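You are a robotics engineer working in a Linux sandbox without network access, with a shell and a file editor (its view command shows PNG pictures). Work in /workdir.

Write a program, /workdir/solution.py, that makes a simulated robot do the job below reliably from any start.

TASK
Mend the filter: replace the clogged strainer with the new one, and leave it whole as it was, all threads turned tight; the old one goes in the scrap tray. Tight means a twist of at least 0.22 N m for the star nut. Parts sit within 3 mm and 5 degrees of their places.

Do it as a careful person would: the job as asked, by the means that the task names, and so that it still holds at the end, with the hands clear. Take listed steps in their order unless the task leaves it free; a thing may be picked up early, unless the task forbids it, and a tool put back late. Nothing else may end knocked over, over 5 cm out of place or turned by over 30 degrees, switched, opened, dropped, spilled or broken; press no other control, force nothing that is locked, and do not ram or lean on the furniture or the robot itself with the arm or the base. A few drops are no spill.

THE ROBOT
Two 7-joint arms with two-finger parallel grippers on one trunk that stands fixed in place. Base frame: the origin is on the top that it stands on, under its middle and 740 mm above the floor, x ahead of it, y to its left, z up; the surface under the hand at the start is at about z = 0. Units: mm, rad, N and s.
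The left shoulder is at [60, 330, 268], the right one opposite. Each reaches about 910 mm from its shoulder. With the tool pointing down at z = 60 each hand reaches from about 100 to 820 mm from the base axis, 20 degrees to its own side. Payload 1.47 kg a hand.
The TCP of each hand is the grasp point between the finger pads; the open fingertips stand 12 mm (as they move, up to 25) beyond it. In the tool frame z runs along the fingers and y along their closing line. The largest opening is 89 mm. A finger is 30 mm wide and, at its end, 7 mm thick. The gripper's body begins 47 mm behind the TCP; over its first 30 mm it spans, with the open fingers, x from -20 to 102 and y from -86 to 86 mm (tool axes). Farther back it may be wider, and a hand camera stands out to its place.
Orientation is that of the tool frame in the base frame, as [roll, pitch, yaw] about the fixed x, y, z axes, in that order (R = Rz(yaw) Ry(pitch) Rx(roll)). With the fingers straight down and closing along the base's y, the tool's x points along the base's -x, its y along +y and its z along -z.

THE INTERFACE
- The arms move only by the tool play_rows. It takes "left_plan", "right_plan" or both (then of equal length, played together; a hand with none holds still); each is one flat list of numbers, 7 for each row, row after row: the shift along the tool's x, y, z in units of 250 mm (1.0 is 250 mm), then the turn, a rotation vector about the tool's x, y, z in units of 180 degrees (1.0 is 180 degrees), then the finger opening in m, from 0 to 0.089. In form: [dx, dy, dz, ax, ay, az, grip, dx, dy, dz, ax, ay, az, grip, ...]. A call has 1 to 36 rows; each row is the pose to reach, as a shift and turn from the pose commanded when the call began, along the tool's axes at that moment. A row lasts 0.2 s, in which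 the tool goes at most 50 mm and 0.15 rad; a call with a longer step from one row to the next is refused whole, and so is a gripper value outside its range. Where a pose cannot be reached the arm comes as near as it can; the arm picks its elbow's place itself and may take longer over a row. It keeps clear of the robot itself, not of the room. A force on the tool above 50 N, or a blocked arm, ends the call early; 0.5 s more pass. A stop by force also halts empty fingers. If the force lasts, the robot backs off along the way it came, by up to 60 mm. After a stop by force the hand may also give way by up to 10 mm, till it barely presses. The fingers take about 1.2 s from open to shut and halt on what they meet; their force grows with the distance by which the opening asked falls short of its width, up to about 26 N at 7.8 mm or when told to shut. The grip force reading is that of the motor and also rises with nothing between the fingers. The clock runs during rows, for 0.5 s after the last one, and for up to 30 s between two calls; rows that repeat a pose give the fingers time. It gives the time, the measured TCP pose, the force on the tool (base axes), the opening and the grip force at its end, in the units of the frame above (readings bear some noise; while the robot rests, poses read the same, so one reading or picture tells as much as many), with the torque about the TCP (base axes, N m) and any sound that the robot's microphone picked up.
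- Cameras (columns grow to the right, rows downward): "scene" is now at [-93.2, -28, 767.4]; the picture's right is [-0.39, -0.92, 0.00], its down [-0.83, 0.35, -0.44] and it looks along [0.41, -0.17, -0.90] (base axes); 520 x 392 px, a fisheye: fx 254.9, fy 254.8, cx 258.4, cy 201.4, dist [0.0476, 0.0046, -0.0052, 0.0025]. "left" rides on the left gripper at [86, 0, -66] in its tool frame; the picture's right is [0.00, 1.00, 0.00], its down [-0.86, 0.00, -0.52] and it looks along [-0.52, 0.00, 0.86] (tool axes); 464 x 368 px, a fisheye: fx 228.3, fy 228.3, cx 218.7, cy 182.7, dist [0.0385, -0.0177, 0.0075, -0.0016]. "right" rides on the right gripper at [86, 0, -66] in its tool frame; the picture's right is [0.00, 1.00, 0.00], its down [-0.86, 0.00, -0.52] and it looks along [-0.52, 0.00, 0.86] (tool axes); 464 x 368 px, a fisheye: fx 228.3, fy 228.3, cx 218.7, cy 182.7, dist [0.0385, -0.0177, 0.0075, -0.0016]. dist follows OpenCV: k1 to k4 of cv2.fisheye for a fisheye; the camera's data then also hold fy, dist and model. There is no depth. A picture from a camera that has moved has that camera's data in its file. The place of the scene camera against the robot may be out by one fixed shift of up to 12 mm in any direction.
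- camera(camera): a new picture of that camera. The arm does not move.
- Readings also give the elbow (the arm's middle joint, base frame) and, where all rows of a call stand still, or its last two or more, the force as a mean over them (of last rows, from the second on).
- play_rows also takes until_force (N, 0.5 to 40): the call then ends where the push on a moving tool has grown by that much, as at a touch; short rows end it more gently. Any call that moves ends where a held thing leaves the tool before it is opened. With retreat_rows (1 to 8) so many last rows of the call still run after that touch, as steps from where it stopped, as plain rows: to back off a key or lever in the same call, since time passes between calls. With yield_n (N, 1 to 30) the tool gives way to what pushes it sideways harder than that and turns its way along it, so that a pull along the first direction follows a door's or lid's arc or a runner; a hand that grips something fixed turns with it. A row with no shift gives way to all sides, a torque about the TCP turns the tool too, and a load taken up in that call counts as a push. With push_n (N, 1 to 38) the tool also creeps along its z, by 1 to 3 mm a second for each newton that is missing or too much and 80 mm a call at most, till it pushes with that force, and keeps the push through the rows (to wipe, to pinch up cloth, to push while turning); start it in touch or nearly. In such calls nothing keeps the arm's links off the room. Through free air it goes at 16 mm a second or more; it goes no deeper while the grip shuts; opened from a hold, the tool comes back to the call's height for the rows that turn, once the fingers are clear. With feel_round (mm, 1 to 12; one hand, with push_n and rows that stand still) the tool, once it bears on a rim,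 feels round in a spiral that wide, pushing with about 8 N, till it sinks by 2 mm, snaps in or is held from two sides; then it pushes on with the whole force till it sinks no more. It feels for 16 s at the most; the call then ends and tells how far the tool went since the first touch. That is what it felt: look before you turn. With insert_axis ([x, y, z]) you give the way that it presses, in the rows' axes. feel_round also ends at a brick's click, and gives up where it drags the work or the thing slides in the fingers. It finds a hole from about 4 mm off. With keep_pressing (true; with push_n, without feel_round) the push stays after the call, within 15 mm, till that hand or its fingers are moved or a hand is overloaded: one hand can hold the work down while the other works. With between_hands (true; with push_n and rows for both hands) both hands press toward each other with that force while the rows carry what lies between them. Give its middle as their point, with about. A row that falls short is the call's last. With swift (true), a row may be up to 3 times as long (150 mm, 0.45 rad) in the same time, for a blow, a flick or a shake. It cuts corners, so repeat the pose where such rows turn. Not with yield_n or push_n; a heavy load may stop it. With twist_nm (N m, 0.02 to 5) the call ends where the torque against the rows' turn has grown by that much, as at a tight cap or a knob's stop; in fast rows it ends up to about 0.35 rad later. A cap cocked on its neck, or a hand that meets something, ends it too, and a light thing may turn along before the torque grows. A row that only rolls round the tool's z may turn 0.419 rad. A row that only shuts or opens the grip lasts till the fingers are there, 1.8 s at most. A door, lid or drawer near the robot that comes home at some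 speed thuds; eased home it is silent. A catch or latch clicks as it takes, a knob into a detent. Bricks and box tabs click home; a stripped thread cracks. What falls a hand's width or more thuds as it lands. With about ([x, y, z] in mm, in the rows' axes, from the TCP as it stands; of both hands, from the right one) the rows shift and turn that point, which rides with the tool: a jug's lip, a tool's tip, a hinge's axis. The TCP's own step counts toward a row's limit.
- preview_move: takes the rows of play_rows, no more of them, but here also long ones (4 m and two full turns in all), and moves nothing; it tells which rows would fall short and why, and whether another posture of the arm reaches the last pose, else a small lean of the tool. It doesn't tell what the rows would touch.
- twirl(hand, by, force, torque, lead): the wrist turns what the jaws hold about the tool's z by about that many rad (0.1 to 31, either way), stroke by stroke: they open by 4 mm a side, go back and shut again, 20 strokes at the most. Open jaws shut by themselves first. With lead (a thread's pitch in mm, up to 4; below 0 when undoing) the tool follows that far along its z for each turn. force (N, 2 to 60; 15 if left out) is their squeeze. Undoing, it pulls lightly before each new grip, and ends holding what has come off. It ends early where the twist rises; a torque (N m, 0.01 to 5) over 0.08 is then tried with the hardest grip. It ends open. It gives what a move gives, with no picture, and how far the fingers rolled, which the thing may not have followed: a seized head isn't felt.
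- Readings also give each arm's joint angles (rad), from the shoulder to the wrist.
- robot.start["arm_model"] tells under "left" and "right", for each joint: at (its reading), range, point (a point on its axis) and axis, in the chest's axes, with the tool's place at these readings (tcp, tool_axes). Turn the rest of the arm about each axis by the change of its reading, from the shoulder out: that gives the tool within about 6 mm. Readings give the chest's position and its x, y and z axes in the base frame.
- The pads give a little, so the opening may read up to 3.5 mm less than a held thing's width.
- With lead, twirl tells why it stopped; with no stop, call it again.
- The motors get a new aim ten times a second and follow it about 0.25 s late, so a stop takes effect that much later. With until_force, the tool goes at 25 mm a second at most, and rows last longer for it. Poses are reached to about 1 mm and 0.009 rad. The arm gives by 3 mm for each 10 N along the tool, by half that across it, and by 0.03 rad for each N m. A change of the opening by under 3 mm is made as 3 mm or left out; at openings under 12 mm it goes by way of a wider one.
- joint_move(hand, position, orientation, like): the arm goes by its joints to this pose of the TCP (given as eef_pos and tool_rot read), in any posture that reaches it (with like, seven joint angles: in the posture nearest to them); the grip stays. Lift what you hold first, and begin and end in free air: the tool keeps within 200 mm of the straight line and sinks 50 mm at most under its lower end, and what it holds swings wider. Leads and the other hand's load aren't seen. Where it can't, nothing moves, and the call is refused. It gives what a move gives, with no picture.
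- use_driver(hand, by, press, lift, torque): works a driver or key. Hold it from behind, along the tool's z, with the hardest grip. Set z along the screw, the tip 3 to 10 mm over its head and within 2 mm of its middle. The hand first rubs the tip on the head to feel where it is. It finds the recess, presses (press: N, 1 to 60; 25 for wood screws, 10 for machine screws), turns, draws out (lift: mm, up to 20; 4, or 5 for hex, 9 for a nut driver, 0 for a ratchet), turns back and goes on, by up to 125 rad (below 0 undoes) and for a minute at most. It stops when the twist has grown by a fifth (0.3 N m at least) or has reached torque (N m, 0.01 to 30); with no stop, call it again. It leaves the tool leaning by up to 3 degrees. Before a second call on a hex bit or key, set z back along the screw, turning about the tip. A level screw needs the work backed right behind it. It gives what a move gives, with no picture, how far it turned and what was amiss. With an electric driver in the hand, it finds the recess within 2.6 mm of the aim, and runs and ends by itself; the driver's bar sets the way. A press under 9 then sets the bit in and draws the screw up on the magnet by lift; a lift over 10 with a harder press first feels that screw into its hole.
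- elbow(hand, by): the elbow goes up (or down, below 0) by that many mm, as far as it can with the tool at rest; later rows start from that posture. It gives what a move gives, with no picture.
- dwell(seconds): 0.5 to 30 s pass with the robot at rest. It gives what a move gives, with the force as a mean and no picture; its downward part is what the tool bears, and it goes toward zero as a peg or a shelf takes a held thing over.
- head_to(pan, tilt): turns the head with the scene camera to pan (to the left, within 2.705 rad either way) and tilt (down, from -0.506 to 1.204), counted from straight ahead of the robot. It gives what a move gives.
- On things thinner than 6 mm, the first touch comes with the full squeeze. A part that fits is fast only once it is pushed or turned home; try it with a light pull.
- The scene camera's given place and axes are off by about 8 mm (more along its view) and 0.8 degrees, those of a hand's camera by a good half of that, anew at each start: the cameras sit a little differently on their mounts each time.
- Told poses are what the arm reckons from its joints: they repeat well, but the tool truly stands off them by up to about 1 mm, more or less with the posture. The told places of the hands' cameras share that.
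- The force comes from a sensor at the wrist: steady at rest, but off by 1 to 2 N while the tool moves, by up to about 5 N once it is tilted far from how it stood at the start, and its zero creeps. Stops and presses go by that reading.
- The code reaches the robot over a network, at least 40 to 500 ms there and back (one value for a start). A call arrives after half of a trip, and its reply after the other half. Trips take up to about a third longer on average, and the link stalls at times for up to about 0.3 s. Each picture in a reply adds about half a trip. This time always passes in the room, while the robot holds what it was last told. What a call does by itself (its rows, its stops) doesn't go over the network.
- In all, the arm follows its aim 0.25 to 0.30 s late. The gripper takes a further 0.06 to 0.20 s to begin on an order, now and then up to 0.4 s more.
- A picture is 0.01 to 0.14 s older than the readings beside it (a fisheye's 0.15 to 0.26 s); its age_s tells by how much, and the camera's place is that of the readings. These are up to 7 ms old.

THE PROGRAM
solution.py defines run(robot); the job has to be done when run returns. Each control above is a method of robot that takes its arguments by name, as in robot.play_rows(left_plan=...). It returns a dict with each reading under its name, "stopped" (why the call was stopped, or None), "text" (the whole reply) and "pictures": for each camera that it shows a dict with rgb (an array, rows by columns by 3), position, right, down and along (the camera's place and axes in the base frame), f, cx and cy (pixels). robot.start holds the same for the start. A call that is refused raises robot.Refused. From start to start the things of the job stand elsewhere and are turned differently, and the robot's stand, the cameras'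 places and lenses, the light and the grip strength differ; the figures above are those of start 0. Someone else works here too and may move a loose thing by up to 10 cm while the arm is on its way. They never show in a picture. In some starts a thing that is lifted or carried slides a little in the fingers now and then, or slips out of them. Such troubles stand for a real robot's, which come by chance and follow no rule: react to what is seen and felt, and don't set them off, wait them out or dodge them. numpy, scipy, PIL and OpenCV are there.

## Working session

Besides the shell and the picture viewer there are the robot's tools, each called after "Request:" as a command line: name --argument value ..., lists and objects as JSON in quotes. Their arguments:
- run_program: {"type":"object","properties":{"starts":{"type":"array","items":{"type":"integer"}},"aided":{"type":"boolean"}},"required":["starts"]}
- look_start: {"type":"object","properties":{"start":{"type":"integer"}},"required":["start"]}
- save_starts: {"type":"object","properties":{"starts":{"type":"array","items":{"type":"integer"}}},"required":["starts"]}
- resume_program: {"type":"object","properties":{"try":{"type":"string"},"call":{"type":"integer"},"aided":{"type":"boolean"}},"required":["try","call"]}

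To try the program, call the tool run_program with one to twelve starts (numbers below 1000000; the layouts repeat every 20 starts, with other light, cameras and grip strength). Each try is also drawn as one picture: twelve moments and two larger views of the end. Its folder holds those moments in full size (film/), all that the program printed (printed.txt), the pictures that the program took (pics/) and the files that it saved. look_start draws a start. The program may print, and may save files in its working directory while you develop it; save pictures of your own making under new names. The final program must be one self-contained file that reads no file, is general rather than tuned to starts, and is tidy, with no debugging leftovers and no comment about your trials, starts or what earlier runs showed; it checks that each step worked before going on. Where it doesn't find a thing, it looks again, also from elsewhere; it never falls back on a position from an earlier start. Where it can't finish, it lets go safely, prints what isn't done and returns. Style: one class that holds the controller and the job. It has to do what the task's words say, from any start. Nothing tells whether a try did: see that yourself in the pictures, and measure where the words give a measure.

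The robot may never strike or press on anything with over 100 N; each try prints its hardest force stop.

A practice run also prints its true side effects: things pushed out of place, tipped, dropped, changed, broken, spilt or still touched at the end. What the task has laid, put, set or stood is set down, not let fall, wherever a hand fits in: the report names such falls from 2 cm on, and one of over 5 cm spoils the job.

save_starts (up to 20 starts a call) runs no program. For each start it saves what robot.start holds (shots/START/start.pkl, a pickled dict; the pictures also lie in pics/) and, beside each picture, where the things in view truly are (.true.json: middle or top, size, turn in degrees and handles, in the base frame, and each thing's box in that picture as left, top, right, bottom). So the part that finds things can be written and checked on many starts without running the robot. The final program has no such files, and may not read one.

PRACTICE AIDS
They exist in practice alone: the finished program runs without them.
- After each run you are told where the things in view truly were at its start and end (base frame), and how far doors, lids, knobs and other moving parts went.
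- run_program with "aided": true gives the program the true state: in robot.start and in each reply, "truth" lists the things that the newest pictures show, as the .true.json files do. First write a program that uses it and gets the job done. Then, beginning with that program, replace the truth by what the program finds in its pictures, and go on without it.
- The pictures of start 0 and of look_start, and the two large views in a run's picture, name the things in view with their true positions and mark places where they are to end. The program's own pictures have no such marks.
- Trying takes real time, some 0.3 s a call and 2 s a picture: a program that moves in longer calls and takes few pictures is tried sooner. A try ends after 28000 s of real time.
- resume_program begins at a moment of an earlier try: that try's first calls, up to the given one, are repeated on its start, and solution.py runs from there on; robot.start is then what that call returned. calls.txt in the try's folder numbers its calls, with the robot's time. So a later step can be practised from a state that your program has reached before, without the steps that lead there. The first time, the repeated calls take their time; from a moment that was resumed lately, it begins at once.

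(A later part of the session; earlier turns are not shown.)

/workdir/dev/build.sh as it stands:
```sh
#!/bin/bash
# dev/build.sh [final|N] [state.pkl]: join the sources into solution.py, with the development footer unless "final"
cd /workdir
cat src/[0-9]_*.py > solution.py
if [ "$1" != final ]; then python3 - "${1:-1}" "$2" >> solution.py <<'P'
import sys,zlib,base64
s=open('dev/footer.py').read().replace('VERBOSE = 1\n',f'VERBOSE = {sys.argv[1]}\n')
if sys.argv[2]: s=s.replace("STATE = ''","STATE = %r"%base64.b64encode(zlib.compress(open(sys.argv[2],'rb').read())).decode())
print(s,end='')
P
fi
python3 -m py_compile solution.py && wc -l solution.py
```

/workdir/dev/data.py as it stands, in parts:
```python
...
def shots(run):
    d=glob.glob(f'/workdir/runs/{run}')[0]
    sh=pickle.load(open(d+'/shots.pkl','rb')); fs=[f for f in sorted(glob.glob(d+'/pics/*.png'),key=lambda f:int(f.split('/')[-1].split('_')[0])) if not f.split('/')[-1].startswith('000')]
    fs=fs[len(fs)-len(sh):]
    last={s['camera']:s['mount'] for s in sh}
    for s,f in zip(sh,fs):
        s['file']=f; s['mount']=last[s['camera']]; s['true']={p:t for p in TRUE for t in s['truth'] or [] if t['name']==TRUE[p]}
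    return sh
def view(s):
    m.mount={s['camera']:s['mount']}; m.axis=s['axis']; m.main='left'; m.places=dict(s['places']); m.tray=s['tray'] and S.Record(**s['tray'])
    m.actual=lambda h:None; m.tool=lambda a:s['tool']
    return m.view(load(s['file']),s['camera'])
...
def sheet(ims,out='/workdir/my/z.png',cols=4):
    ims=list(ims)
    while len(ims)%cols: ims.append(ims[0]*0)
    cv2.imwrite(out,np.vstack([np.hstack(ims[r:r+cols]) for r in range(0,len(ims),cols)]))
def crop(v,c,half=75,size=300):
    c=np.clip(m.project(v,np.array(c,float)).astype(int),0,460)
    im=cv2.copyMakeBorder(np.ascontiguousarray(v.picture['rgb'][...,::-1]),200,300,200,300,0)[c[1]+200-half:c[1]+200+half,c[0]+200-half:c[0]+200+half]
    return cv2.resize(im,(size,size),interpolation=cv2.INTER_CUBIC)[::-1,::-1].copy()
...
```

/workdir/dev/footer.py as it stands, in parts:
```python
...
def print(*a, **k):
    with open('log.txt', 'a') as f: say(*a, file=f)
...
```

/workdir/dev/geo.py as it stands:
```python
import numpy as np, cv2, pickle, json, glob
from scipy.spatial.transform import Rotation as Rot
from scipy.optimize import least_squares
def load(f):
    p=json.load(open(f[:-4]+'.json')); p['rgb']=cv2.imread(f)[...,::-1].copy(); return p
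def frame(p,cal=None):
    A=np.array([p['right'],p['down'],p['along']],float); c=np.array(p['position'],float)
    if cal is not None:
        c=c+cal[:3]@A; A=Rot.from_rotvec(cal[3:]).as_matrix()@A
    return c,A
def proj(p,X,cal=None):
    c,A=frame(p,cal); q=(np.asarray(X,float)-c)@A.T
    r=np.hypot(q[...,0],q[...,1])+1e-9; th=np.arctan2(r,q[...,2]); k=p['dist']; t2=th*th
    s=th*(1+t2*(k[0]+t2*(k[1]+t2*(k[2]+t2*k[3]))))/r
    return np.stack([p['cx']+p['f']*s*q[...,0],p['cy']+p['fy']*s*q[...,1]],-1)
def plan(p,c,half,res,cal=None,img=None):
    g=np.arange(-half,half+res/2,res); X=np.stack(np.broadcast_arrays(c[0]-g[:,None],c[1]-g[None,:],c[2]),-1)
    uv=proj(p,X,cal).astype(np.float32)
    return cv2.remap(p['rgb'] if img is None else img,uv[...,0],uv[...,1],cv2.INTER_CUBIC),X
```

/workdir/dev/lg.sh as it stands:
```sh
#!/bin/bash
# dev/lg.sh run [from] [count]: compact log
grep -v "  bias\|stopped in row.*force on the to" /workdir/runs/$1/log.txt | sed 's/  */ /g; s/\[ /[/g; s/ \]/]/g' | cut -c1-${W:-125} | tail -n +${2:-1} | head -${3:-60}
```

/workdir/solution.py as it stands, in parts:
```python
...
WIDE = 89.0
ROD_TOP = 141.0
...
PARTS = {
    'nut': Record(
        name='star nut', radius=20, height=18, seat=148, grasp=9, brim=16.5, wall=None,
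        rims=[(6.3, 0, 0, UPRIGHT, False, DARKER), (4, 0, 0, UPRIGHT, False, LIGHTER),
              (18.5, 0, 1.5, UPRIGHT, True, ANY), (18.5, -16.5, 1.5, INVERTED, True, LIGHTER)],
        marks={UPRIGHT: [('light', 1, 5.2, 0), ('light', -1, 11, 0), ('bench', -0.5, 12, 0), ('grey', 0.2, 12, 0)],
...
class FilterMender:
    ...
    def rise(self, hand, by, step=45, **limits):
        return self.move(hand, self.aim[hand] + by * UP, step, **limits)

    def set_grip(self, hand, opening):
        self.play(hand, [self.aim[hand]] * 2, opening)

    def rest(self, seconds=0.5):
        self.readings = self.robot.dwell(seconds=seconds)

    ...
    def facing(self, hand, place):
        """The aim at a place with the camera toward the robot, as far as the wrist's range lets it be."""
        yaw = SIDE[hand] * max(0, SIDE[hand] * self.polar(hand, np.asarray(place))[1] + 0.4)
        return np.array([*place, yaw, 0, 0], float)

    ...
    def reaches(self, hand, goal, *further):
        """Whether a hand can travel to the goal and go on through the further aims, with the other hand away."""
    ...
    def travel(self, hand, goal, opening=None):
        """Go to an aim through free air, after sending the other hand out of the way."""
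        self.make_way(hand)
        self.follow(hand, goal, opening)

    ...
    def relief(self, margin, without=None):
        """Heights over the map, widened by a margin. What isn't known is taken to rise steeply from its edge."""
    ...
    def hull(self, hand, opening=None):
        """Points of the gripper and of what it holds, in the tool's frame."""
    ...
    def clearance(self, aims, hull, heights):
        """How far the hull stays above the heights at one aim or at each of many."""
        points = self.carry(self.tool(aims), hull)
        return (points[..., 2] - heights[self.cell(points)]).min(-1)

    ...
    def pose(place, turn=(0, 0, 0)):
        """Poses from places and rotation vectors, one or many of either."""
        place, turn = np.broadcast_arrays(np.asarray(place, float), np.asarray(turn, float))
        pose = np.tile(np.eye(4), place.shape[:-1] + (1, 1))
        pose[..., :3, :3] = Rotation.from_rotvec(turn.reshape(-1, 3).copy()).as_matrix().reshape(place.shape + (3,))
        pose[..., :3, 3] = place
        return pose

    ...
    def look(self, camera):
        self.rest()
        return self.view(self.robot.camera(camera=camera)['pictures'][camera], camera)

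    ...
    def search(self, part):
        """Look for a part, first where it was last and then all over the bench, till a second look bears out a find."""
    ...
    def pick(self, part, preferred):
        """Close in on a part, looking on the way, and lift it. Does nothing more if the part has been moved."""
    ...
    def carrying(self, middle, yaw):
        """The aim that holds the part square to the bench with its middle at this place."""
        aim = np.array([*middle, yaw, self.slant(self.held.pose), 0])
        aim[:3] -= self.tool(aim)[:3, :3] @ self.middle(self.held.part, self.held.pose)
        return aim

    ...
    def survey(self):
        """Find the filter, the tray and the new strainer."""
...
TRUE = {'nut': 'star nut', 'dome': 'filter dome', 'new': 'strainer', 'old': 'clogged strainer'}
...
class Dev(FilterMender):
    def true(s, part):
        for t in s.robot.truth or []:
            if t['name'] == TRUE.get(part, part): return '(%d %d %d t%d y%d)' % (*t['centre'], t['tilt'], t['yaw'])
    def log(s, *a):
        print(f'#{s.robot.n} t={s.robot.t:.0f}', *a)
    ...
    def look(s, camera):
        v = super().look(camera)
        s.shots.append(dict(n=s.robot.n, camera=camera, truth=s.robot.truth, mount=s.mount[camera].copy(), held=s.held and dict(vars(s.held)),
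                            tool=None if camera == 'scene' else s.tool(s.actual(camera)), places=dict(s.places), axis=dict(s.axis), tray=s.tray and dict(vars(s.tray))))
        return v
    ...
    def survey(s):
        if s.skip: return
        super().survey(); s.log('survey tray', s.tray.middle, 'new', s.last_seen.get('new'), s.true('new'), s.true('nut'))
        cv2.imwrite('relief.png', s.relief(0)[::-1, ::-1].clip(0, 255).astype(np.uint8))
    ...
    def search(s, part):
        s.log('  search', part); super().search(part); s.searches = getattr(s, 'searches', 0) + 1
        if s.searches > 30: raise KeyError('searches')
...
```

```bash
cd /workdir; W=190 dev/lg.sh 027_start13 12 26; echo; W=190 dev/lg.sh 027_start14 12 34
```

```text
#92 t=99 hold nut [0.1 -1.2 8.99] [-0.05 0.38] mid [290.21 148.86 139.] true (290 150 139 t0 y-90) gap 40.0 26.8 F [-0.44 4.23 1.55] [(0.78, 0.82), (0.35, 0.69), (0.8, 0.81)]
#112 t=184 unscrewed (290 150 156 t0 y42)
#114 t=185 choose left [220.09 11.26 32.99 0. 0. 0.]
 #115 t=189.0 stopped: | heard: thud
#115 t=189 INJECTED DROP nut [256.08 83.01 179.03 2.07 0. 0.]
Trying again: drop.
#115 t=189 RECOVER {'nut': '(147 -32 9 t0 y108)', 'dome': '(290 150 85 t0 y-90)', 'new': '(348 256 36 t0 y99)', 'old': '(290 150 76 t0 y-90)'}
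#118 t=193 then {'nut': '(147 -32 9 t0 y108)', 'dome': '(290 150 85 t0 y-90)', 'new': '(348 256 36 t0 y99)', 'old': '(290 150 76 t0 y-90)'}
#118 t=193 search new
#124 t=199 spot new l [([348.0, 255.0, 36.0], 0, 0.88, 1.0)] true (348 256 36 t0 y99)
#128 t=206 watch new l [347.51 254.8 35.99] 0.0 (0.79, 1.0) true (348 256 36 t0 y99)
#128 t=206 search nut
#135 t=212 spot nut l [([257.0, 186.0, 20.0], 92, 0.54, 0.78), ([257.0, 186.0, 20.0], 92, 0.54, 0.78), ([393.0, 303.0, 9.0], 180, 0.51, 1.29)] true (147 -32 9 t0 y108)
#139 t=222 watch nut l [256.55 188.98 21.35] 90.9 (0.53, 0.84) true (147 -32 9 t0 y108)
#139 t=222 choose None None
Trying again: no hand can get at the star nut.
#139 t=222 RECOVER {'nut': '(147 -32 9 t0 y108)', 'dome': '(290 150 85 t0 y-90)', 'new': '(348 256 36 t0 y99)', 'old': '(290 150 76 t0 y-90)'}
#142 t=228 then {'nut': '(147 -32 9 t0 y108)', 'dome': '(290 150 85 t0 y-90)', 'new': '(348 256 36 t0 y99)', 'old': '(290 150 76 t0 y-90)'}
#142 t=228 search new
#148 t=233 spot new l [([347.0, 255.0, 36.0], 0, 0.89, 1.0)] true (348 256 36 t0 y99)
#152 t=240 watch new l [347.48 254.74 35.99] 0.0 (0.76, 1.0) true (348 256 36 t0 y99)
#152 t=240 search nut
#159 t=246 spot nut l [([393.0, 266.0, 9.0], 180, 0.56, 1.21), ([259.0, 185.0, 21.0], 90, 0.53, 0.88), ([241.0, 191.0, 23.0], 96, 0.48, 0.75)] true (147 -32 9 t0 y108)
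#164 t=258 watch nut l None (0.08, -0.51) true (147 -32 9 t0 y108)
#169 t=262 watch nut l [256.84 185.1 19.79] 90.9 (0.49, 0.63) true (147 -32 9 t0 y108)
#169 t=262 choose None None

#92 t=108 hold nut [0.06 -1.12 9.07] [0.11 0.32] mid [289.62 -1.07 139.03] true (290 0 139 t0 y-90) gap 40.2 27.2 F [-0.68 4.46 1.5] [(0.77, 0.79), (0.31, 0.7), (0.76, 0.79)]
#112 t=193 unscrewed (290 0 155 t0 y41)
#114 t=194 choose left [160.08 11.17 33.06 0. -0. 0.]
 #115 t=198.9 stopped: | heard: thud
#115 t=199 INJECTED DROP nut [213.9 6.45 178.68 1.66 -0. 0.]
Trying again: drop.
#115 t=199 RECOVER {'nut': '(143 50 20 t90 y-124)', 'dome': '(290 0 85 t0 y-90)', 'new': '(218 168 36 t0 y44)', 'old': '(290 0 76 t0 y-90)'}
#118 t=203 then {'nut': '(143 50 20 t90 y-124)', 'dome': '(290 0 85 t0 y-90)', 'new': '(218 168 36 t0 y44)', 'old': '(290 0 76 t0 y-90)'}
#118 t=203 search new
#124 t=209 spot new l [([217.0, 167.0, 36.0], 0, 0.78, 1.0)] true (218 168 36 t0 y44)
#128 t=216 watch new l [217.22 166.98 35.97] 0.0 (0.83, 1.0) true (218 168 36 t0 y44)
#128 t=216 search nut
#135 t=222 spot nut l [([252.0, 23.0, 9.0], 180, 0.5, 0.79)] true (143 50 20 t90 y-124)
#139 t=232 watch nut l [252.12 27.67 9.] 180.0 (0.51, 0.67) true (143 50 20 t90 y-124)
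#139 t=232 choose None None
Trying again: no hand can get at the star nut.
#139 t=232 RECOVER {'nut': '(143 50 20 t90 y-124)', 'dome': '(290 0 85 t0 y-90)', 'new': '(218 168 36 t0 y44)', 'old': '(290 0 76 t0 y-90)'}
#142 t=237 then {'nut': '(143 50 20 t90 y-124)', 'dome': '(290 0 85 t0 y-90)', 'new': '(218 168 36 t0 y44)', 'old': '(290 0 76 t0 y-90)'}
#142 t=237 search new
#148 t=242 spot new l [([217.0, 167.0, 36.0], 0, 0.76, 1.0), ([217.0, 167.0, 36.0], 0, 0.76, 1.0)] true (218 168 36 t0 y44)
#152 t=249 watch new l [217.24 167.31 35.98] 0.0 (0.83, 1.0) true (218 168 36 t0 y44)
#152 t=249 search nut
#159 t=255 spot nut l [([258.0, 35.0, 20.0], 92, 0.5, 0.7), ([239.0, 43.0, 20.0], 89, 0.45, 0.64), ([239.0, 43.0, 20.0], 89, 0.45, 0.64)] true (143 50 20 t90 y-124)
#163 t=265 watch nut l [258.46 40.13 21.8] 94.1 (0.53, 0.66) true (143 50 20 t90 y-124)
#163 t=265 choose None None
Trying again: no hand can get at the star nut.
#163 t=265 RECOVER {'nut': '(143 50 20 t90 y-124)', 'dome': '(290 0 85 t0 y-90)', 'new': '(218 168 36 t0 y44)', 'old': '(290 0 76 t0 y-90)'}
#166 t=270 then {'nut': '(143 50 20 t90 y-124)', 'dome': '(290 0 85 t0 y-90)', 'new': '(218 168 36 t0 y44)', 'old': '(290 0 76 t0 y-90)'}
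#166 t=270 search new
#172 t=275 spot new l [([217.0, 167.0, 36.0], 0, 0.77, 1.0)] true (218 168 36 t0 y44)
#176 t=282 watch new l [217.29 167.23 35.99] 0.0 (0.84, 1.0) true (218 168 36 t0 y44)
#176 t=282 search nut
#183 t=288 spot nut l [] true (143 50 20 t90 y-124)
#189 t=299 spot nut l [([143.0, 47.0, 20.0], 90, 0.92, 0.87), ([144.0, 50.0, 19.0], 89, 0.89, 0.89), ([259.0, 55.0, 23.0], 94, 0.65, 0.42)] true (143 50 20 t90 y-124)
```

```bash
cd /workdir && W=150 dev/lg.sh 027_start13 8 4; W=170 dev/lg.sh 027_start14 46 50 | grep -v "spot new\|watch new\|search new"
```

```text
#78 t=81 choose left [289.93 149.28 157. 0. 0. -0.]
#82 t=87 watch nut l [290.03 149.26 139.01] 0.0 (0.83, 0.64) true (290 150 139 t0 y-90)
#85 t=92 watch nut l [290.47 149.16 139.01] 0.0 (0.72, 0.7) true (290 150 139 t0 y-90)
#88 t=95 watch nut l [290.24 149.11 139.04] 0.0 (0.75, 0.75) true (290 150 139 t0 y-90)
#193 t=308 watch nut l [144.74 48.12 15.83] 90.3 (0.96, 0.88) true (143 50 20 t90 y-124)
#194 t=308 choose left [155.7 40.58 29.2 2.54 -0.27 0.]
#197 t=314 watch nut l [143.38 48.54 18.01] 89.7 (0.85, 0.87) true (143 50 20 t90 y-124)
#200 t=320 watch nut l [144.1 48.35 19.97] 90.0 (0.82, 0.88) true (143 50 20 t90 y-124)
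#203 t=323 watch nut l [144.58 47.47 21.08] 89.5 (0.8, 0.86) true (143 50 20 t90 y-124)
#207 t=328 hold nut [-24.6 0.88 2.85] [-55.27 0.91] mid [143.14 46.68 19.86] true (142 49 20 t90 y-126) gap 38.6 27.1 F [0.23 0.46 1.16] [(0.69, 0.37), (0.7, 0.25), (0.7,
#208 t=331 HAND OVER
#212 t=338 held nut [-25.61 -0.3 2.99] [-55.5 0.9] mid [349.39 72.89 339.55] true (349 72 339 t105 y-7) gap 38.6 27.0 F [-0.43 0.3 -0.17] [(0.69, 0.19), (0.57, 0.17)]
#224 t=365 handed nut [-0.5 -0.09 17.56] [-0.17 0.97] mid [350.35 -107.62 318.14] true (351 -107 318 t178 y-18) gap 38.6 28.4 F [0. -0.4 -0.1] []
#226 t=371 choose right [379.45 -129.76 41.56 0. 0. 0.]
#230 t=376 held nut [-0.5 -0.09 17.56] [-0.17 0.97] mid [380.48 -130.8 34.45] true (380 -130 35 t178 y72) gap 38.6 27.9 F [0.08 -0.36 -0.09] [(0.6, 0.06), (0.43, 0.27)]
#237 t=385 watch nut r [379.4 -130.76 9.] 180.0 (0.75, 1.16) true (380 -130 9 t180 y74)
#240 t=390 choose left [379.4 -130.76 34.5 0. 0. 0.]
#243 t=396 watch nut l [379.37 -130.58 9.] 180.0 (0.78, 0.07) true (380 -130 9 t180 y74)
#246 t=402 watch nut l [379.32 -130.84 9.01] 180.0 (0.8, 0.86) true (380 -130 9 t180 y74)
#249 t=406 watch nut l [378.96 -130.71 9.02] 180.0 (0.7, 0.83) true (380 -130 9 t180 y74)
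#253 t=410 hold nut [-0.51 -0.96 32.89] [0.12 -0.21] mid [378.68 -131.35 9.01] true (379 -130 9 t180 y74) gap 38.2 27.7 F [-0.34 0.44 0.26] [(0.74, 1.11), (0.6, -0.02), (
#254 t=412 HAND OVER
#258 t=421 held nut [-0.51 -0.96 32.89] [0.12 -0.21] mid [349.5 88.92 320.61] true (350 88 321 t180 y-16) gap 38.2 27.7 F [-0.18 0.4 0.23] [(0.39, 1.35), (0.23, 0.84)]
#270 t=452 handed nut [-0.73 -0.73 17.81] [-0.29 -0.2] mid [349.88 -106.49 318.69] true (351 -105 319 t0 y15) gap 38.2 27.4 F [0. -0.3 -0.2] []
#272 t=458 choose right [379.18 -129.3 41.81 0. 0. 0.]
#276 t=464 held nut [1.24 -0.77 17.2] [-0.47 -0.3] mid [378.37 -129.76 35.89] true (379 -129 35 t0 y105) gap 38.2 27.4 F [0.15 -0.31 0.08] [(0.83, 0.72)]
#283 t=472 watch nut r [380.6 -129.46 9.02] 0.0 (0.87, 0.57) true (381 -129 9 t0 y105)
#283 t=472 TRANSFER dome bench left
#286 t=476 choose left [289.77 -0.62 122. 0. 0. -0.]
#289 t=480 watch dome l [288.99 -0.76 85.01] 0.0 (0.79, 0.89) true (290 0 85 t0 y-90)
#292 t=484 watch dome l [289.18 -0.87 84.98] 0.1 (0.83, 0.94) true (290 0 85 t0 y-90)
#295 t=489 watch dome l [289.42 -0.8 84.98] 0.1 (0.76, 0.85) true (290 0 85 t0 y-90)
#299 t=493 hold dome [1.29 -0.3 -8.58] [-0.17 0.22] mid [289.46 -1.05 84.88] true (290 0 85 t0 y-90) gap 56.2 27.6 F [-0.13 0.16 0.15] [(0.8, 0.82), (0.52, 0.46), (0.81, 
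#301 t=499 choose left [341.31 150.48 87.42 0. 0. 0.]
#302 t=501 INJECTED DROP dome [302.39 37.02 235.46 0. 0. 0.]
Trying again: drop.
#302 t=501 RECOVER {'nut': '(381 -129 9 t0 y105)', 'dome': '(304 18 133 t38 y-91)', 'new': '(218 168 36 t0 y44)', 'old': '(288 -3 78 t5 y-95)'}
#305 t=505 then {'nut': '(381 -129 9 t0 y105)', 'dome': '(304 18 133 t38 y-91)', 'new': '(218 168 36 t0 y44)', 'old': '(288 -3 78 t5 y-95)'}
#315 t=517 search dome
#321 t=522 spot dome l [([288.0, 47.0, 15.0], 79, 0.62, 0.75), ([544.0, -117.0, 28.0], 94, 0.48, 0.77)] true (304 18 133 t38 y-91)
Trying again: the left hand was stopped: out of reach.
#323 t=530 RECOVER {'nut': '(381 -129 9 t0 y105)', 'dome': '(294 9 104 t18 y-92)', 'new': '(218 168 36 t0 y44)', 'old': '(290 3 78 t6 y-93)'}
Gave up because the left hand was stopped: out of reach. Not done: take the dome off, scrap the clogged strainer, fit the new strainer, put the dome back, put the star nu
#328 t=539 END {'nut': '(381 -129 9 t0 y105)', 'dome': '(296 8 104 t19 y-92)', 'new': '(218 168 36 t0 y44)', 'old': '(292 2 78 t6 y-94)'}
```

```bash
cd /workdir && tail -14 runs/027_start14/calls.txt; tail -12 runs/027_start14/log.txt | cut -c1-250 | grep -v "^#32[18]\|RECOVER"; ls runs/027_start14/film; python3 - <<'E'
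import cv2,glob,numpy as np
fs=sorted(glob.glob('/workdir/runs/027_start14/film/*.png')); a=cv2.imread(fs[-1]); print(a.shape)
p=sorted(glob.glob('/workdir/runs/027_start14/pics/*.png'),key=lambda f:int(f.split('/')[-1].split('_')[0]))
b=cv2.imread(p[-1])[::-1,::-1]; c=cv2.imread(p[-2])
h=368; cv2.imwrite('/workdir/my/z.png',np.hstack([cv2.resize(x,(x.shape[1]*h//x.shape[0],h)) for x in (a,b,c)]))
E
```

```text
315 516.7 s camera
316 517.1 s preview_move
317 519.2 s play_rows
318 520.2 s dwell
319 520.3 s camera
320 521.5 s dwell
321 521.5 s camera
322 528.5 s preview_move
323 530.5 s play_rows
324 533.1 s dwell
325 534.1 s play_rows
326 535.0 s play_rows
327 536.0 s play_rows
328 538.7 s play_rows
Trying again: drop.
#305 t=505    then {'nut': '(381 -129 9 t0 y105)', 'dome': '(304 18 133 t38 y-91)', 'new': '(218 168 36 t0 y44)', 'old': '(288 -3 78 t5 y-95)'}
#305 t=505   search new
#311 t=509   spot new l [([217.0, 167.0, 36.0], 0, 0.8, 1.0), ([217.0, 167.0, 36.0], 0, 0.79, 1.0)] true (218 168 36 t0 y44)
#315 t=517   watch new l [217.34 167.11  35.99] 0.0 (0.85, 1.0) true (218 168 36 t0 y44)
#315 t=517   search dome
Trying again: the left hand was stopped: out of reach.
Gave up because the left hand was stopped: out of reach. Not done: take the dome off, scrap the clogged strainer, fit the new strainer, put the dome back, put the star nut back, tighten the star nut.
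00_0s.png
01_22s.png
02_59s.png
03_81s.png
04_121s.png
05_156s.png
06_219s.png
07_254s.png
08_314s.png
09_395s.png
10_508s.png
11_539s.png
(400, 640, 3)
```

View /workdir/my/z.png

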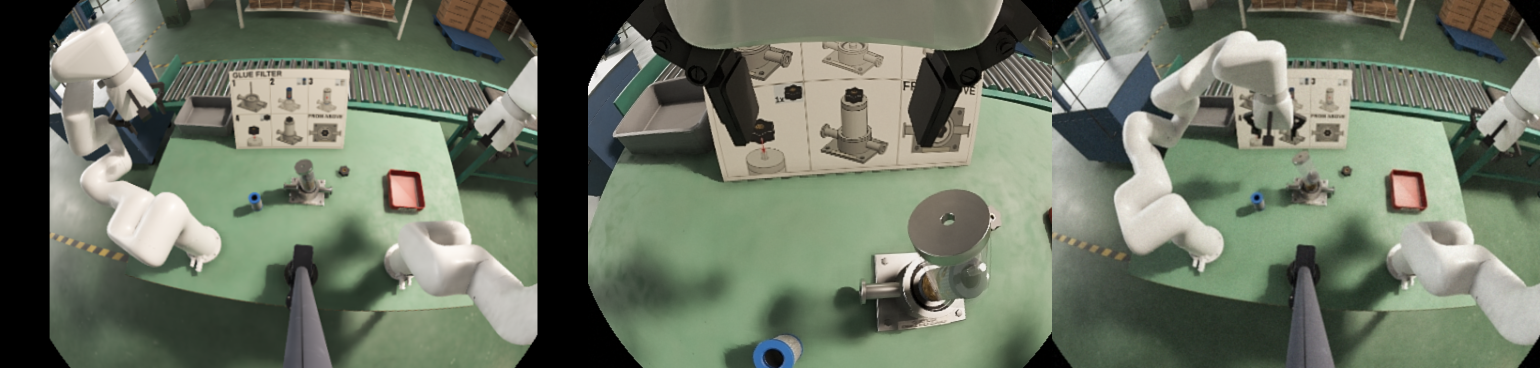

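```bash
cd /workdir && cat > dev/x4.py <<'E'


import random
def trial(s):
    rng = random.Random(int(s.robot.start['left_eef_pos'][2] * 10)); s.survey(); s.search('new'); hand = s.main
    def truth(part): return [t for t in s.robot.truth if t['name'] == TRUE[part]][0]
    for part in ('nut', 'dome', 'old', 'new'):
        for _ in range(3):
            if part not in s.places: s.search(part)
            s.pick(part, hand)
            if s.held: break
        h = s.held.hand; a = rng.uniform(0, 6.28); r = rng.uniform(*{'nut': (5, 50), 'dome': (18, 55)}.get(part, (12, 50)))
        mid = np.array([*s.axis[h] + r * np.array([np.cos(a), np.sin(a)]), ROD_TOP + 14 + PARTS[part].height / 2])
        s.travel(h, s.carrying(mid, s.facing(h, mid)[3] + 0.3)); s.held = None; s.set_grip(h, WIDE); s.rest(2); s.rise(h, 50)
        s.look('scene'); s.shots[-1].update(case=part, bare=np.packbits(s.bare))
        for turn in (0, 1.3, 2.6, 3.9, 5.2):
            yaw = s.facing(hand, mid)[3] + turn
            aim = np.array([*s.axis[hand] - 50 * np.array([np.cos(yaw), np.sin(yaw)]), 230, yaw, 0, 0])
            aim[2] -= min(s.clearance(aim, s.hull(hand, WIDE), s.relief(15)) - 10, 0)
            if s.reaches(hand, aim):
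                s.travel(hand, aim, WIDE); s.look(hand); s.shots[-1].update(case=part)
        s.look('scene'); s.shots[-1].update(case=part)
        try: t = truth(part)
        except IndexError: s.log('CASE', part, 'gone'); continue
        s.log('CASE', part, round(r), s.true(part), 'off', np.array(t['centre'][:2]) - s.axis[hand])
        if np.linalg.norm(t['centre'][:2] - s.axis[hand]) < 35 and t['centre'][2] > 50: break
        s.places[part] = s.pose(np.array(t['centre']) + [0, 0, PARTS[part].height / 2]); s.places[part][2, 2] = 1
Dev.trial = trial
E
dev/build.sh && cat dev/x4.py >> solution.py && python3 -m py_compile solution.py && echo ok
```

```text
1280 solution.py
ok
```

Request:
run_program --starts '[15,16,17,18,19,20,21,22,23,24]' --aided true

```text
start 15: the program ran to its end; ended at 453 s after 274 calls; force stops 0; side effects: wj mesh old was dropped, not set down; picture: runs/028_start15/film.png
truly, at the start (base frame, mm): strainer middle [247.0, 327.0, 36.0], turned -160.0 degrees; filter dome middle [240.0, 200.0, 85.0], turned -90.0 degrees; star nut middle [240.0, 200.0, 139.0], turned -90.0 degrees; clogged strainer middle [240.0, 200.0, 76.0], turned -90.0 degrees; scrap top [270.0, -160.0, 4.0], turned -90.0 degrees; leaflet middle [537.0, 158.0, 133.0], turned -85.0 degrees; scrap tray middle [270.0, -160.0, 18.0], turned -90.0 degrees
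truly, at the end (base frame, mm): strainer middle [137.0, 210.0, 19.0], turned -105.0 degrees; filter dome middle [202.0, 286.0, 31.0], turned -13.0 degrees; star nut middle [361.0, 336.0, 9.0], turned -155.0 degrees; clogged strainer middle [83.0, 16.0, 19.0], turned -23.0 degrees; scrap top [270.0, -160.0, 4.0], turned -90.0 degrees; leaflet middle [537.0, 158.0, 133.0], turned -85.0 degrees; scrap tray middle [270.0, -160.0, 18.0], turned -90.0 degrees

start 16: the program ran to its end; ended at 325 s after 185 calls; force stops 0; side effects: wj filter nut on the floor; picture: runs/028_start16/film.png
truly, at the start (base frame, mm): strainer middle [376.0, 407.0, 36.0], turned -124.0 degrees; filter dome middle [290.0, 150.0, 85.0], turned -90.0 degrees; star nut middle [290.0, 150.0, 139.0], turned -90.0 degrees; clogged strainer middle [290.0, 150.0, 76.0], turned -90.0 degrees; scrap top [320.0, -210.0, 4.0], turned -90.0 degrees; leaflet middle [527.0, 126.0, 133.0], turned -107.0 degrees; scrap tray middle [320.0, -210.0, 18.0], turned -90.0 degrees
truly, at the end (base frame, mm): strainer middle [376.0, 407.0, 36.0], turned -124.0 degrees; filter dome middle [278.0, 169.0, 133.0], turned -94.0 degrees; clogged strainer middle [292.0, 147.0, 78.0], turned -91.0 degrees; scrap top [320.0, -210.0, 4.0], turned -90.0 degrees; leaflet middle [527.0, 125.0, 133.0], turned -107.0 degrees; scrap tray middle [320.0, -210.0, 18.0], turned -90.0 degrees

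start 17: the program ran to its end; ended at 392 s after 282 calls; force stops 0; side effects: none; picture: runs/028_start17/film.png
truly, at the start (base frame, mm): strainer middle [204.0, 370.0, 36.0], turned -50.0 degrees; filter dome middle [290.0, 200.0, 85.0], turned -90.0 degrees; star nut middle [290.0, 200.0, 139.0], turned -90.0 degrees; clogged strainer middle [290.0, 200.0, 76.0], turned -90.0 degrees; scrap top [320.0, -160.0, 4.0], turned -90.0 degrees; leaflet middle [541.0, 166.0, 133.0], turned -97.0 degrees; scrap tray middle [320.0, -160.0, 18.0], turned -90.0 degrees; parts tub middle [600.0, 650.0, 35.0], turned -3.0 degrees
truly, at the end (base frame, mm): strainer middle [204.0, 370.0, 36.0], turned -50.0 degrees; filter dome middle [319.0, 195.0, 138.0], turned -90.0 degrees; star nut middle [146.0, 170.0, 9.0], turned 102.0 degrees; clogged strainer middle [287.0, 201.0, 78.0], turned -89.0 degrees; scrap top [320.0, -160.0, 4.0], turned -90.0 degrees; leaflet middle [541.0, 166.0, 133.0], turned -97.0 degrees; scrap tray middle [320.0, -160.0, 18.0], turned -90.0 degrees

start 18: the program ran to its end; ended at 419 s after 281 calls; force stops 0; side effects: wj mesh old was dropped, not set down; picture: runs/028_start18/film.png
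truly, at the start (base frame, mm): strainer middle [186.0, 14.0, 36.0], turned -123.0 degrees; filter dome middle [240.0, 100.0, 85.0], turned -90.0 degrees; star nut middle [240.0, 100.0, 139.0], turned -90.0 degrees; clogged strainer middle [240.0, 100.0, 76.0], turned -90.0 degrees; scrap top [270.0, -260.0, 4.0], turned -90.0 degrees; leaflet middle [522.0, 102.0, 133.0], turned -93.0 degrees; scrap tray middle [270.0, -260.0, 18.0], turned -90.0 degrees
truly, at the end (base frame, mm): strainer middle [422.0, 210.0, 36.0], turned -124.0 degrees; filter dome middle [399.0, 272.0, 28.0], turned -171.0 degrees; star nut middle [329.0, 239.0, 9.0], turned -159.0 degrees; clogged strainer middle [316.0, 196.0, 19.0], turned -140.0 degrees; scrap top [270.0, -260.0, 4.0], turned -90.0 degrees; leaflet middle [528.0, 102.0, 133.0], turned -95.0 degrees; scrap tray middle [270.0, -260.0, 18.0], turned -90.0 degrees

start 19: the program ran to its end; ended at 276 s after 141 calls; force stops 0; side effects: none; picture: runs/028_start19/film.png
truly, at the start (base frame, mm): strainer middle [291.0, 333.0, 36.0], turned -13.0 degrees; filter dome middle [290.0, 50.0, 85.0], turned -90.0 degrees; star nut middle [290.0, 50.0, 139.0], turned -90.0 degrees; clogged strainer middle [290.0, 50.0, 76.0], turned -90.0 degrees; scrap top [320.0, -310.0, 4.0], turned -90.0 degrees; leaflet middle [516.0, 39.0, 133.0], turned -75.0 degrees; scrap tray middle [320.0, -310.0, 18.0], turned -90.0 degrees
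truly, at the end (base frame, mm):

start 20: the program ran to its end; ended at 519 s after 385 calls; force stops 0; side effects: wj mesh on the floor; wj mesh old was dropped, not set down; picture: runs/028_start20/film.png
truly, at the start (base frame, mm): strainer middle [101.0, 130.0, 36.0], turned -90.0 degrees; filter dome middle [240.0, 50.0, 85.0], turned -90.0 degrees; star nut middle [240.0, 50.0, 139.0], turned -90.0 degrees; clogged strainer middle [240.0, 50.0, 76.0], turned -90.0 degrees; scrap top [270.0, -310.0, 4.0], turned -90.0 degrees; leaflet middle [512.0, 32.0, 133.0], turned -89.0 degrees; scrap tray middle [270.0, -310.0, 18.0], turned -90.0 degrees
truly, at the end (base frame, mm): filter dome middle [308.0, 156.0, 28.0], turned -27.0 degrees; star nut middle [387.0, 145.0, 9.0], turned 136.0 degrees; clogged strainer middle [171.0, 309.0, 19.0], turned -56.0 degrees; scrap top [270.0, -310.0, 4.0], turned -90.0 degrees; leaflet middle [512.0, 33.0, 133.0], turned -89.0 degrees; scrap tray middle [270.0, -310.0, 18.0], turned -90.0 degrees

start 21: the program ran to its end; ended at 404 s after 275 calls; force stops 0; side effects: wj mesh old was dropped, not set down; picture: runs/028_start21/film.png
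truly, at the start (base frame, mm): strainer middle [233.0, 225.0, 36.0], turned 27.0 degrees; filter dome middle [290.0, 100.0, 85.0], turned -90.0 degrees; star nut middle [290.0, 100.0, 139.0], turned -90.0 degrees; clogged strainer middle [290.0, 100.0, 76.0], turned -90.0 degrees; scrap top [320.0, -260.0, 4.0], turned -90.0 degrees; leaflet middle [485.0, 185.0, 133.0], turned -94.0 degrees; scrap tray middle [320.0, -260.0, 18.0], turned -90.0 degrees
truly, at the end (base frame, mm): strainer middle [218.0, 235.0, 19.0], turned 65.0 degrees; filter dome middle [283.0, -16.0, 27.0], turned 8.0 degrees; star nut middle [372.0, 118.0, 19.0], turned -106.0 degrees; clogged strainer middle [327.0, -7.0, 18.0], turned 8.0 degrees; scrap top [320.0, -260.0, 4.0], turned -90.0 degrees; leaflet middle [488.0, 186.0, 133.0], turned -93.0 degrees; scrap tray middle [320.0, -260.0, 18.0], turned -90.0 degrees

start 22: the program ran to its end; ended at 406 s after 275 calls; force stops 0; side effects: wj mesh old was dropped, not set down; picture: runs/028_start22/film.png
truly, at the start (base frame, mm): strainer middle [292.0, 219.0, 36.0], turned -58.0 degrees; filter dome middle [290.0, 100.0, 85.0], turned -90.0 degrees; star nut middle [290.0, 100.0, 139.0], turned -90.0 degrees; clogged strainer middle [290.0, 100.0, 76.0], turned -90.0 degrees; scrap top [320.0, -260.0, 4.0], turned -90.0 degrees; scrap tray middle [320.0, -260.0, 18.0], turned -90.0 degrees; leaflet middle [548.0, 149.0, 133.0], turned -95.0 degrees
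truly, at the end (base frame, mm): strainer middle [409.0, 151.0, 19.0], turned -167.0 degrees; filter dome middle [406.0, 66.0, 28.0], turned -136.0 degrees; star nut middle [210.0, 127.0, 9.0], turned 146.0 degrees; clogged strainer middle [429.0, -44.0, 19.0], turned 177.0 degrees; scrap top [320.0, -260.0, 4.0], turned -90.0 degrees; leaflet middle [554.0, 150.0, 133.0], turned -94.0 degrees; scrap tray middle [320.0, -260.0, 18.0], turned -90.0 degrees

start 23: the program ran to its end; ended at 229 s after 142 calls; force stops 0; side effects: none; picture: runs/028_start23/film.png
truly, at the start (base frame, mm): strainer middle [228.0, 285.0, 36.0], turned -179.0 degrees; filter dome middle [290.0, 200.0, 85.0], turned -90.0 degrees; star nut middle [290.0, 200.0, 139.0], turned -90.0 degrees; clogged strainer middle [290.0, 200.0, 76.0], turned -90.0 degrees; scrap top [320.0, -160.0, 4.0], turned -90.0 degrees; leaflet middle [490.0, 242.0, 133.0], turned -81.0 degrees; scrap tray middle [320.0, -160.0, 18.0], turned -90.0 degrees
truly, at the end (base frame, mm): strainer middle [228.0, 285.0, 36.0], turned -179.0 degrees; filter dome middle [290.0, 200.0, 85.0], turned -90.0 degrees; star nut middle [295.0, 210.0, 146.0], turned 180.0 degrees; clogged strainer middle [290.0, 200.0, 76.0], turned -90.0 degrees; scrap top [320.0, -160.0, 4.0], turned -90.0 degrees; leaflet middle [490.0, 242.0, 133.0], turned -81.0 degrees; scrap tray middle [320.0, -160.0, 18.0], turned -90.0 degrees

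start 24: the program ran to its end; ended at 597 s after 436 calls; force stops 0; side effects: wj mesh old was dropped, not set down; picture: runs/028_start24/film.png
truly, at the start (base frame, mm): strainer middle [151.0, 225.0, 36.0], turned 145.0 degrees; filter dome middle [290.0, 50.0, 85.0], turned -90.0 degrees; star nut middle [290.0, 50.0, 139.0], turned -90.0 degrees; clogged strainer middle [290.0, 50.0, 76.0], turned -90.0 degrees; scrap top [320.0, -310.0, 4.0], turned -90.0 degrees; leaflet middle [532.0, 19.0, 133.0], turned -74.0 degrees; scrap tray middle [320.0, -310.0, 18.0], turned -90.0 degrees
truly, at the end (base frame, mm): strainer middle [151.0, 225.0, 36.0], turned 145.0 degrees; filter dome middle [388.0, 54.0, 28.0], turned -86.0 degrees; star nut middle [449.0, -194.0, 9.0], turned 76.0 degrees; clogged strainer middle [352.0, -69.0, 19.0], turned 101.0 degrees; scrap top [320.0, -312.0, 4.0], turned -91.0 degrees; scrap tray middle [320.0, -312.0, 18.0], turned -91.0 degrees; parts tub middle [600.0, 500.0, 35.0], turned -3.0 degrees
  s.pick(part, hand)
    ~~~~~~^^^^^^^^^^^^
  File "solution.py", line 820, in pick
    shape, first = PARTS[part], self.places[part]
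                                ~~~~~~~~~~~^^^^^^
KeyError: 'new'
```

```bash
cd /workdir; grep -h "CASE\|Error" runs/028_*/log.txt | cut -c1-110;  grep "calibrate" runs/028_*/log.txt | sed 's/from.*148.\]//; s/  */ /g' | cut -c6-130
```

```text
#141 t=256 CASE nut 24 (361 336 9 t0 y-155) off [121.08 136.65]
#185 t=323 CASE dome 44 (202 286 31 t94 y-13) off [-37.92  86.65]
#229 t=389 CASE old 37 (83 16 19 t90 y-23) off [-156.92 -183.35]
#274 t=453 CASE new 37 (137 210 19 t90 y-105) off [-102.92   10.65]
#141 t=256 CASE nut 34 (-1679 332 -720 t90 y-39) off [-1968.32   181.9 ]
#185 t=324 CASE dome 21 (278 169 133 t38 y-94) off [-11.32  18.9 ]
#238 t=335 CASE nut 27 (146 170 9 t180 y102) off [-143.19  -30.3 ]
#282 t=392 CASE dome 27 (319 195 138 t47 y-90) off [29.81 -5.3 ]
#141 t=235 CASE nut 42 (272 74 164 t0 y-169) off [ 32.55 -26.19]
#188 t=299 CASE dome 37 (374 267 28 t90 y-172) off [134.55 166.81]
#235 t=362 CASE old 15 (316 196 19 t90 y-140) off [76.55 95.81]
#281 t=419 CASE new 28 (422 210 36 t54 y-124) off [182.55 109.81]
#141 t=276 CASE nut 29 (268 33 164 t0 y-169) off [-22.59 -17.52]
#242 t=345 CASE nut 12 (387 145 9 t0 y136) off [146.12  94.43]
#286 t=399 CASE dome 43 (280 170 28 t90 y-27) off [ 39.12 119.43]
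#330 t=454 CASE old 49 (171 309 19 t90 y-56) off [-69.88 258.43]
#385 t=519 CASE new gone
#141 t=231 CASE nut 9 (372 118 19 t90 y-106) off [82.39 17.24]
#185 t=289 CASE dome 52 (298 -12 28 t90 y8) off [   8.39 -112.76]
#229 t=347 CASE old 26 (327 -7 18 t90 y8) off [  37.39 -107.76]
#275 t=403 CASE new 47 (218 235 19 t90 y65) off [-71.61 134.24]
#141 t=229 CASE nut 27 (210 127 9 t0 y146) off [-80.32  27.2 ]
#185 t=289 CASE dome 37 (406 65 28 t90 y-137) off [115.68 -34.8 ]
#229 t=347 CASE old 31 (429 -44 19 t90 y177) off [ 138.68 -143.8 ]
#275 t=406 CASE new 21 (409 151 19 t90 y-167) off [118.68  51.2 ]
#142 t=228 CASE nut 7 (295 210 146 t31 y180) off [ 5.12 10.07]
#239 t=346 CASE nut 15 (449 -194 9 t0 y76) off [ 158.81 -243.57]
#283 t=402 CASE dome 46 (388 54 28 t90 y-86) off [97.81  4.43]
#327 t=458 CASE old 14 (352 -69 19 t90 y101) off [  61.81 -118.57]
KeyError: 'new'
028_start15/log.txt:#37 t=48 calibrate left 7 mount [ 3.05 -1.51 3.7 3.2 0.27 0.85] axis [239.92 199.35] [(0.85, 0.77), (0.91
028_start15/log.txt:#66 t=85 calibrate right from [239.92 199.35 148. ] 7 mount [-2.39 1.75 -3.28 4.97 -4.46 -2.63] axis [239
028_start16/log.txt:#37 t=44 calibrate left 7 mount [ 0.36 -1.73 -7.59 2.75 2.59 3.11] axis [289.32 150.1 ] [(0.88, 0.82), (0
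028_start16/log.txt:#66 t=83 calibrate right from [289.32 150.1 148. ] 7 mount [-1.77 -0.7 -7.08 -3.23 2.78 3.45] axis [288.8
028_start17/log.txt:#37 t=39 calibrate left 7 mount [-0.78 -2.33 -0.99 -6.47 -0.21 -5.9 ] axis [289.19 200.3 ] [(0.88, 0.7), 
028_start17/log.txt:#66 t=70 calibrate right from [289.19 200.3 148. ] 7 mount [ 2.95 -0.03 -0.3 7.52 6.89 8.57] axis [289.39
028_start18/log.txt:#37 t=40 calibrate left 7 mount [ 0.96 1.99 9.71 0.25 -5.01 1.37] axis [239.45 100.19] [(0.86, 0.62), (0.
028_start18/log.txt:#66 t=75 calibrate right from [239.45 100.19 148. ] 7 mount [-2.25 1.05 -4.47 2.99 -3.16 4.27] axis [239.
028_start19/log.txt:#37 t=52 calibrate left 7 mount [-4.12 1.37 4.16 1.39 -4.89 -6.54] axis [290.59 50.52] [(0.9, 0.61), (0.8
028_start19/log.txt:#66 t=93 calibrate right from [290.59 50.52 148. ] 7 mount [ -0.7 -4.48 -10.59 -1.51 -6.19 -3.77] axis [2
028_start20/log.txt:#37 t=36 calibrate left 7 mount [ 1.83 -1.34 -4.56 6.26 -1.99 4.82] axis [240.88 50.57] [(0.89, 0.53), (0
028_start20/log.txt:#67 t=67 calibrate right from [240.88 50.57 148. ] 7 mount [ -2.36 -7.56 -10.54 2.11 -0.76 4.06] axis [24
028_start21/log.txt:#37 t=40 calibrate left 7 mount [-2.03 -1.49 2.23 8.83 -9.43 2.08] axis [289.61 100.76] [(0.89, 0.75), (0
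028_start21/log.txt:#66 t=71 calibrate right from [289.61 100.76 148. ] 7 mount [ 2.14 -2.88 -4.89 8.41 -9.78 -2.14] axis [28
028_start22/log.txt:#37 t=37 calibrate left 7 mount [ 1.02 -6.72 -5.32 4.36 -9.65 9.86] axis [290.32 99.8 ] [(0.86, 0.77), (0
028_start22/log.txt:#66 t=71 calibrate right from [290.32 99.8 148. ] 7 mount [ 3.46 2.3 2.83 3.94 -5.94 -2.96] axis [291.07 
028_start23/log.txt:#37 t=40 calibrate left 7 mount [-0.9 2.85 -0.96 0.51 7.9 2.77] axis [289.88 199.93] [(0.84, 0.71), (0.9,
028_start23/log.txt:#66 t=70 calibrate right from [289.88 199.93 148. ] 7 mount [-0.24 -3.1 5.66 -4.38 -6.76 -0.79] axis [289
028_start24/log.txt:#37 t=38 calibrate left 7 mount [ 0.62 -4.19 5.54 9.51 -6.79 9.04] axis [290.19 49.57] [(0.87, 0.7), (0.8
028_start24/log.txt:#66 t=70 calibrate right from [290.19 49.57 148. ] 7 mount [-2.74 1.87 -6.03 7.17 1.87 -4.11] axis [290.9
```

```bash
cd /workdir && for k in 17 20 24; do W=140 dev/lg.sh 028_start$k 4 7; done; W=140 dev/lg.sh 028_start19 12 8; cd dev; cat > t11.py <<'E'
from data import *
ims=[]
for run,part in (('028_start16','dome'),('028_start17','dome'),('028_start23','nut'),('028_start15','dome'),('028_start18','new')):
    sh=[s for s in shots(run) if s.get('case')==part and s['camera']!='scene']; c=[s['true'][part]['centre'] for s in sh if part in s['true']][-1]
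    print(run,len(sh)); row=[crop(view(s),c,70,200) for s in sh]; ims+=row[:5]+[row[0]*0]*(5-len(row))
sheet(ims,cols=5)
E
python3 t11.py
```

```text
#66 t=70 search new
#73 t=80 spot new l [] true (204 370 36 t0 y-50)
#79 t=88 spot new l [] true (204 370 36 t0 y-50)
#85 t=95 spot new l [] true (204 370 36 t0 y-50)
#91 t=103 spot new l [] true (204 370 36 t0 y-50)
#97 t=109 spot new l [] true (204 370 36 t0 y-50)
#103 t=116 spot new l [] true (204 370 36 t0 y-50)
#67 t=67 search new
#73 t=76 spot new r [([101.0, 130.0, 36.0], 0, 0.7, 1.0)] true (101 130 36 t0 y-90)
#77 t=82 watch new r None (0.61, 0.09) true (101 130 36 t0 y-90)
#83 t=87 spot new r [] true (101 130 36 t0 y-90)
#89 t=94 spot new r [] true (101 130 36 t0 y-90)
#95 t=102 spot new r [([102.0, 131.0, 36.0], 0, 0.79, 0.85), ([102.0, 131.0, 36.0], 0, 0.78, 0.85)] true (101 130 36 t0 y-90)
#101 t=110 spot new r [] true (101 130 36 t0 y-90)
#66 t=70 search new
#72 t=80 spot new r [([152.0, 224.0, 36.0], 0, 0.86, 1.0)] true (151 225 36 t0 y145)
#81 t=92 spot new l [([151.0, 224.0, 36.0], 0, 0.96, 1.0)] true (151 225 36 t0 y145)
#87 t=100 spot new l [([151.0, 224.0, 36.0], 0, 0.81, 1.0)] true (151 225 36 t0 y145)
#93 t=107 spot new l [] true (151 225 36 t0 y145)
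#99 t=114 spot new l [] true (151 225 36 t0 y145)
#105 t=120 spot new l [] true (151 225 36 t0 y145)
#112 t=232 unscrewed (290 51 156 t0 y43)
 #115 t=242.2 stopped: | heard: thud
#141 t=276 CASE nut 29 (268 33 164 t0 y-169) off [-22.59 -17.52]
#141 t=276 END {'nut': '(268 33 164 t0 y-169)', 'dome': '(290 50 85 t0 y-90)', 'new': '(291 333 36 t0 y-13)', 'old': '(290 50 76 t0 y-90)'}
028_start16 5
028_start17 5
028_start23 5
028_start15 5
028_start18 5
```

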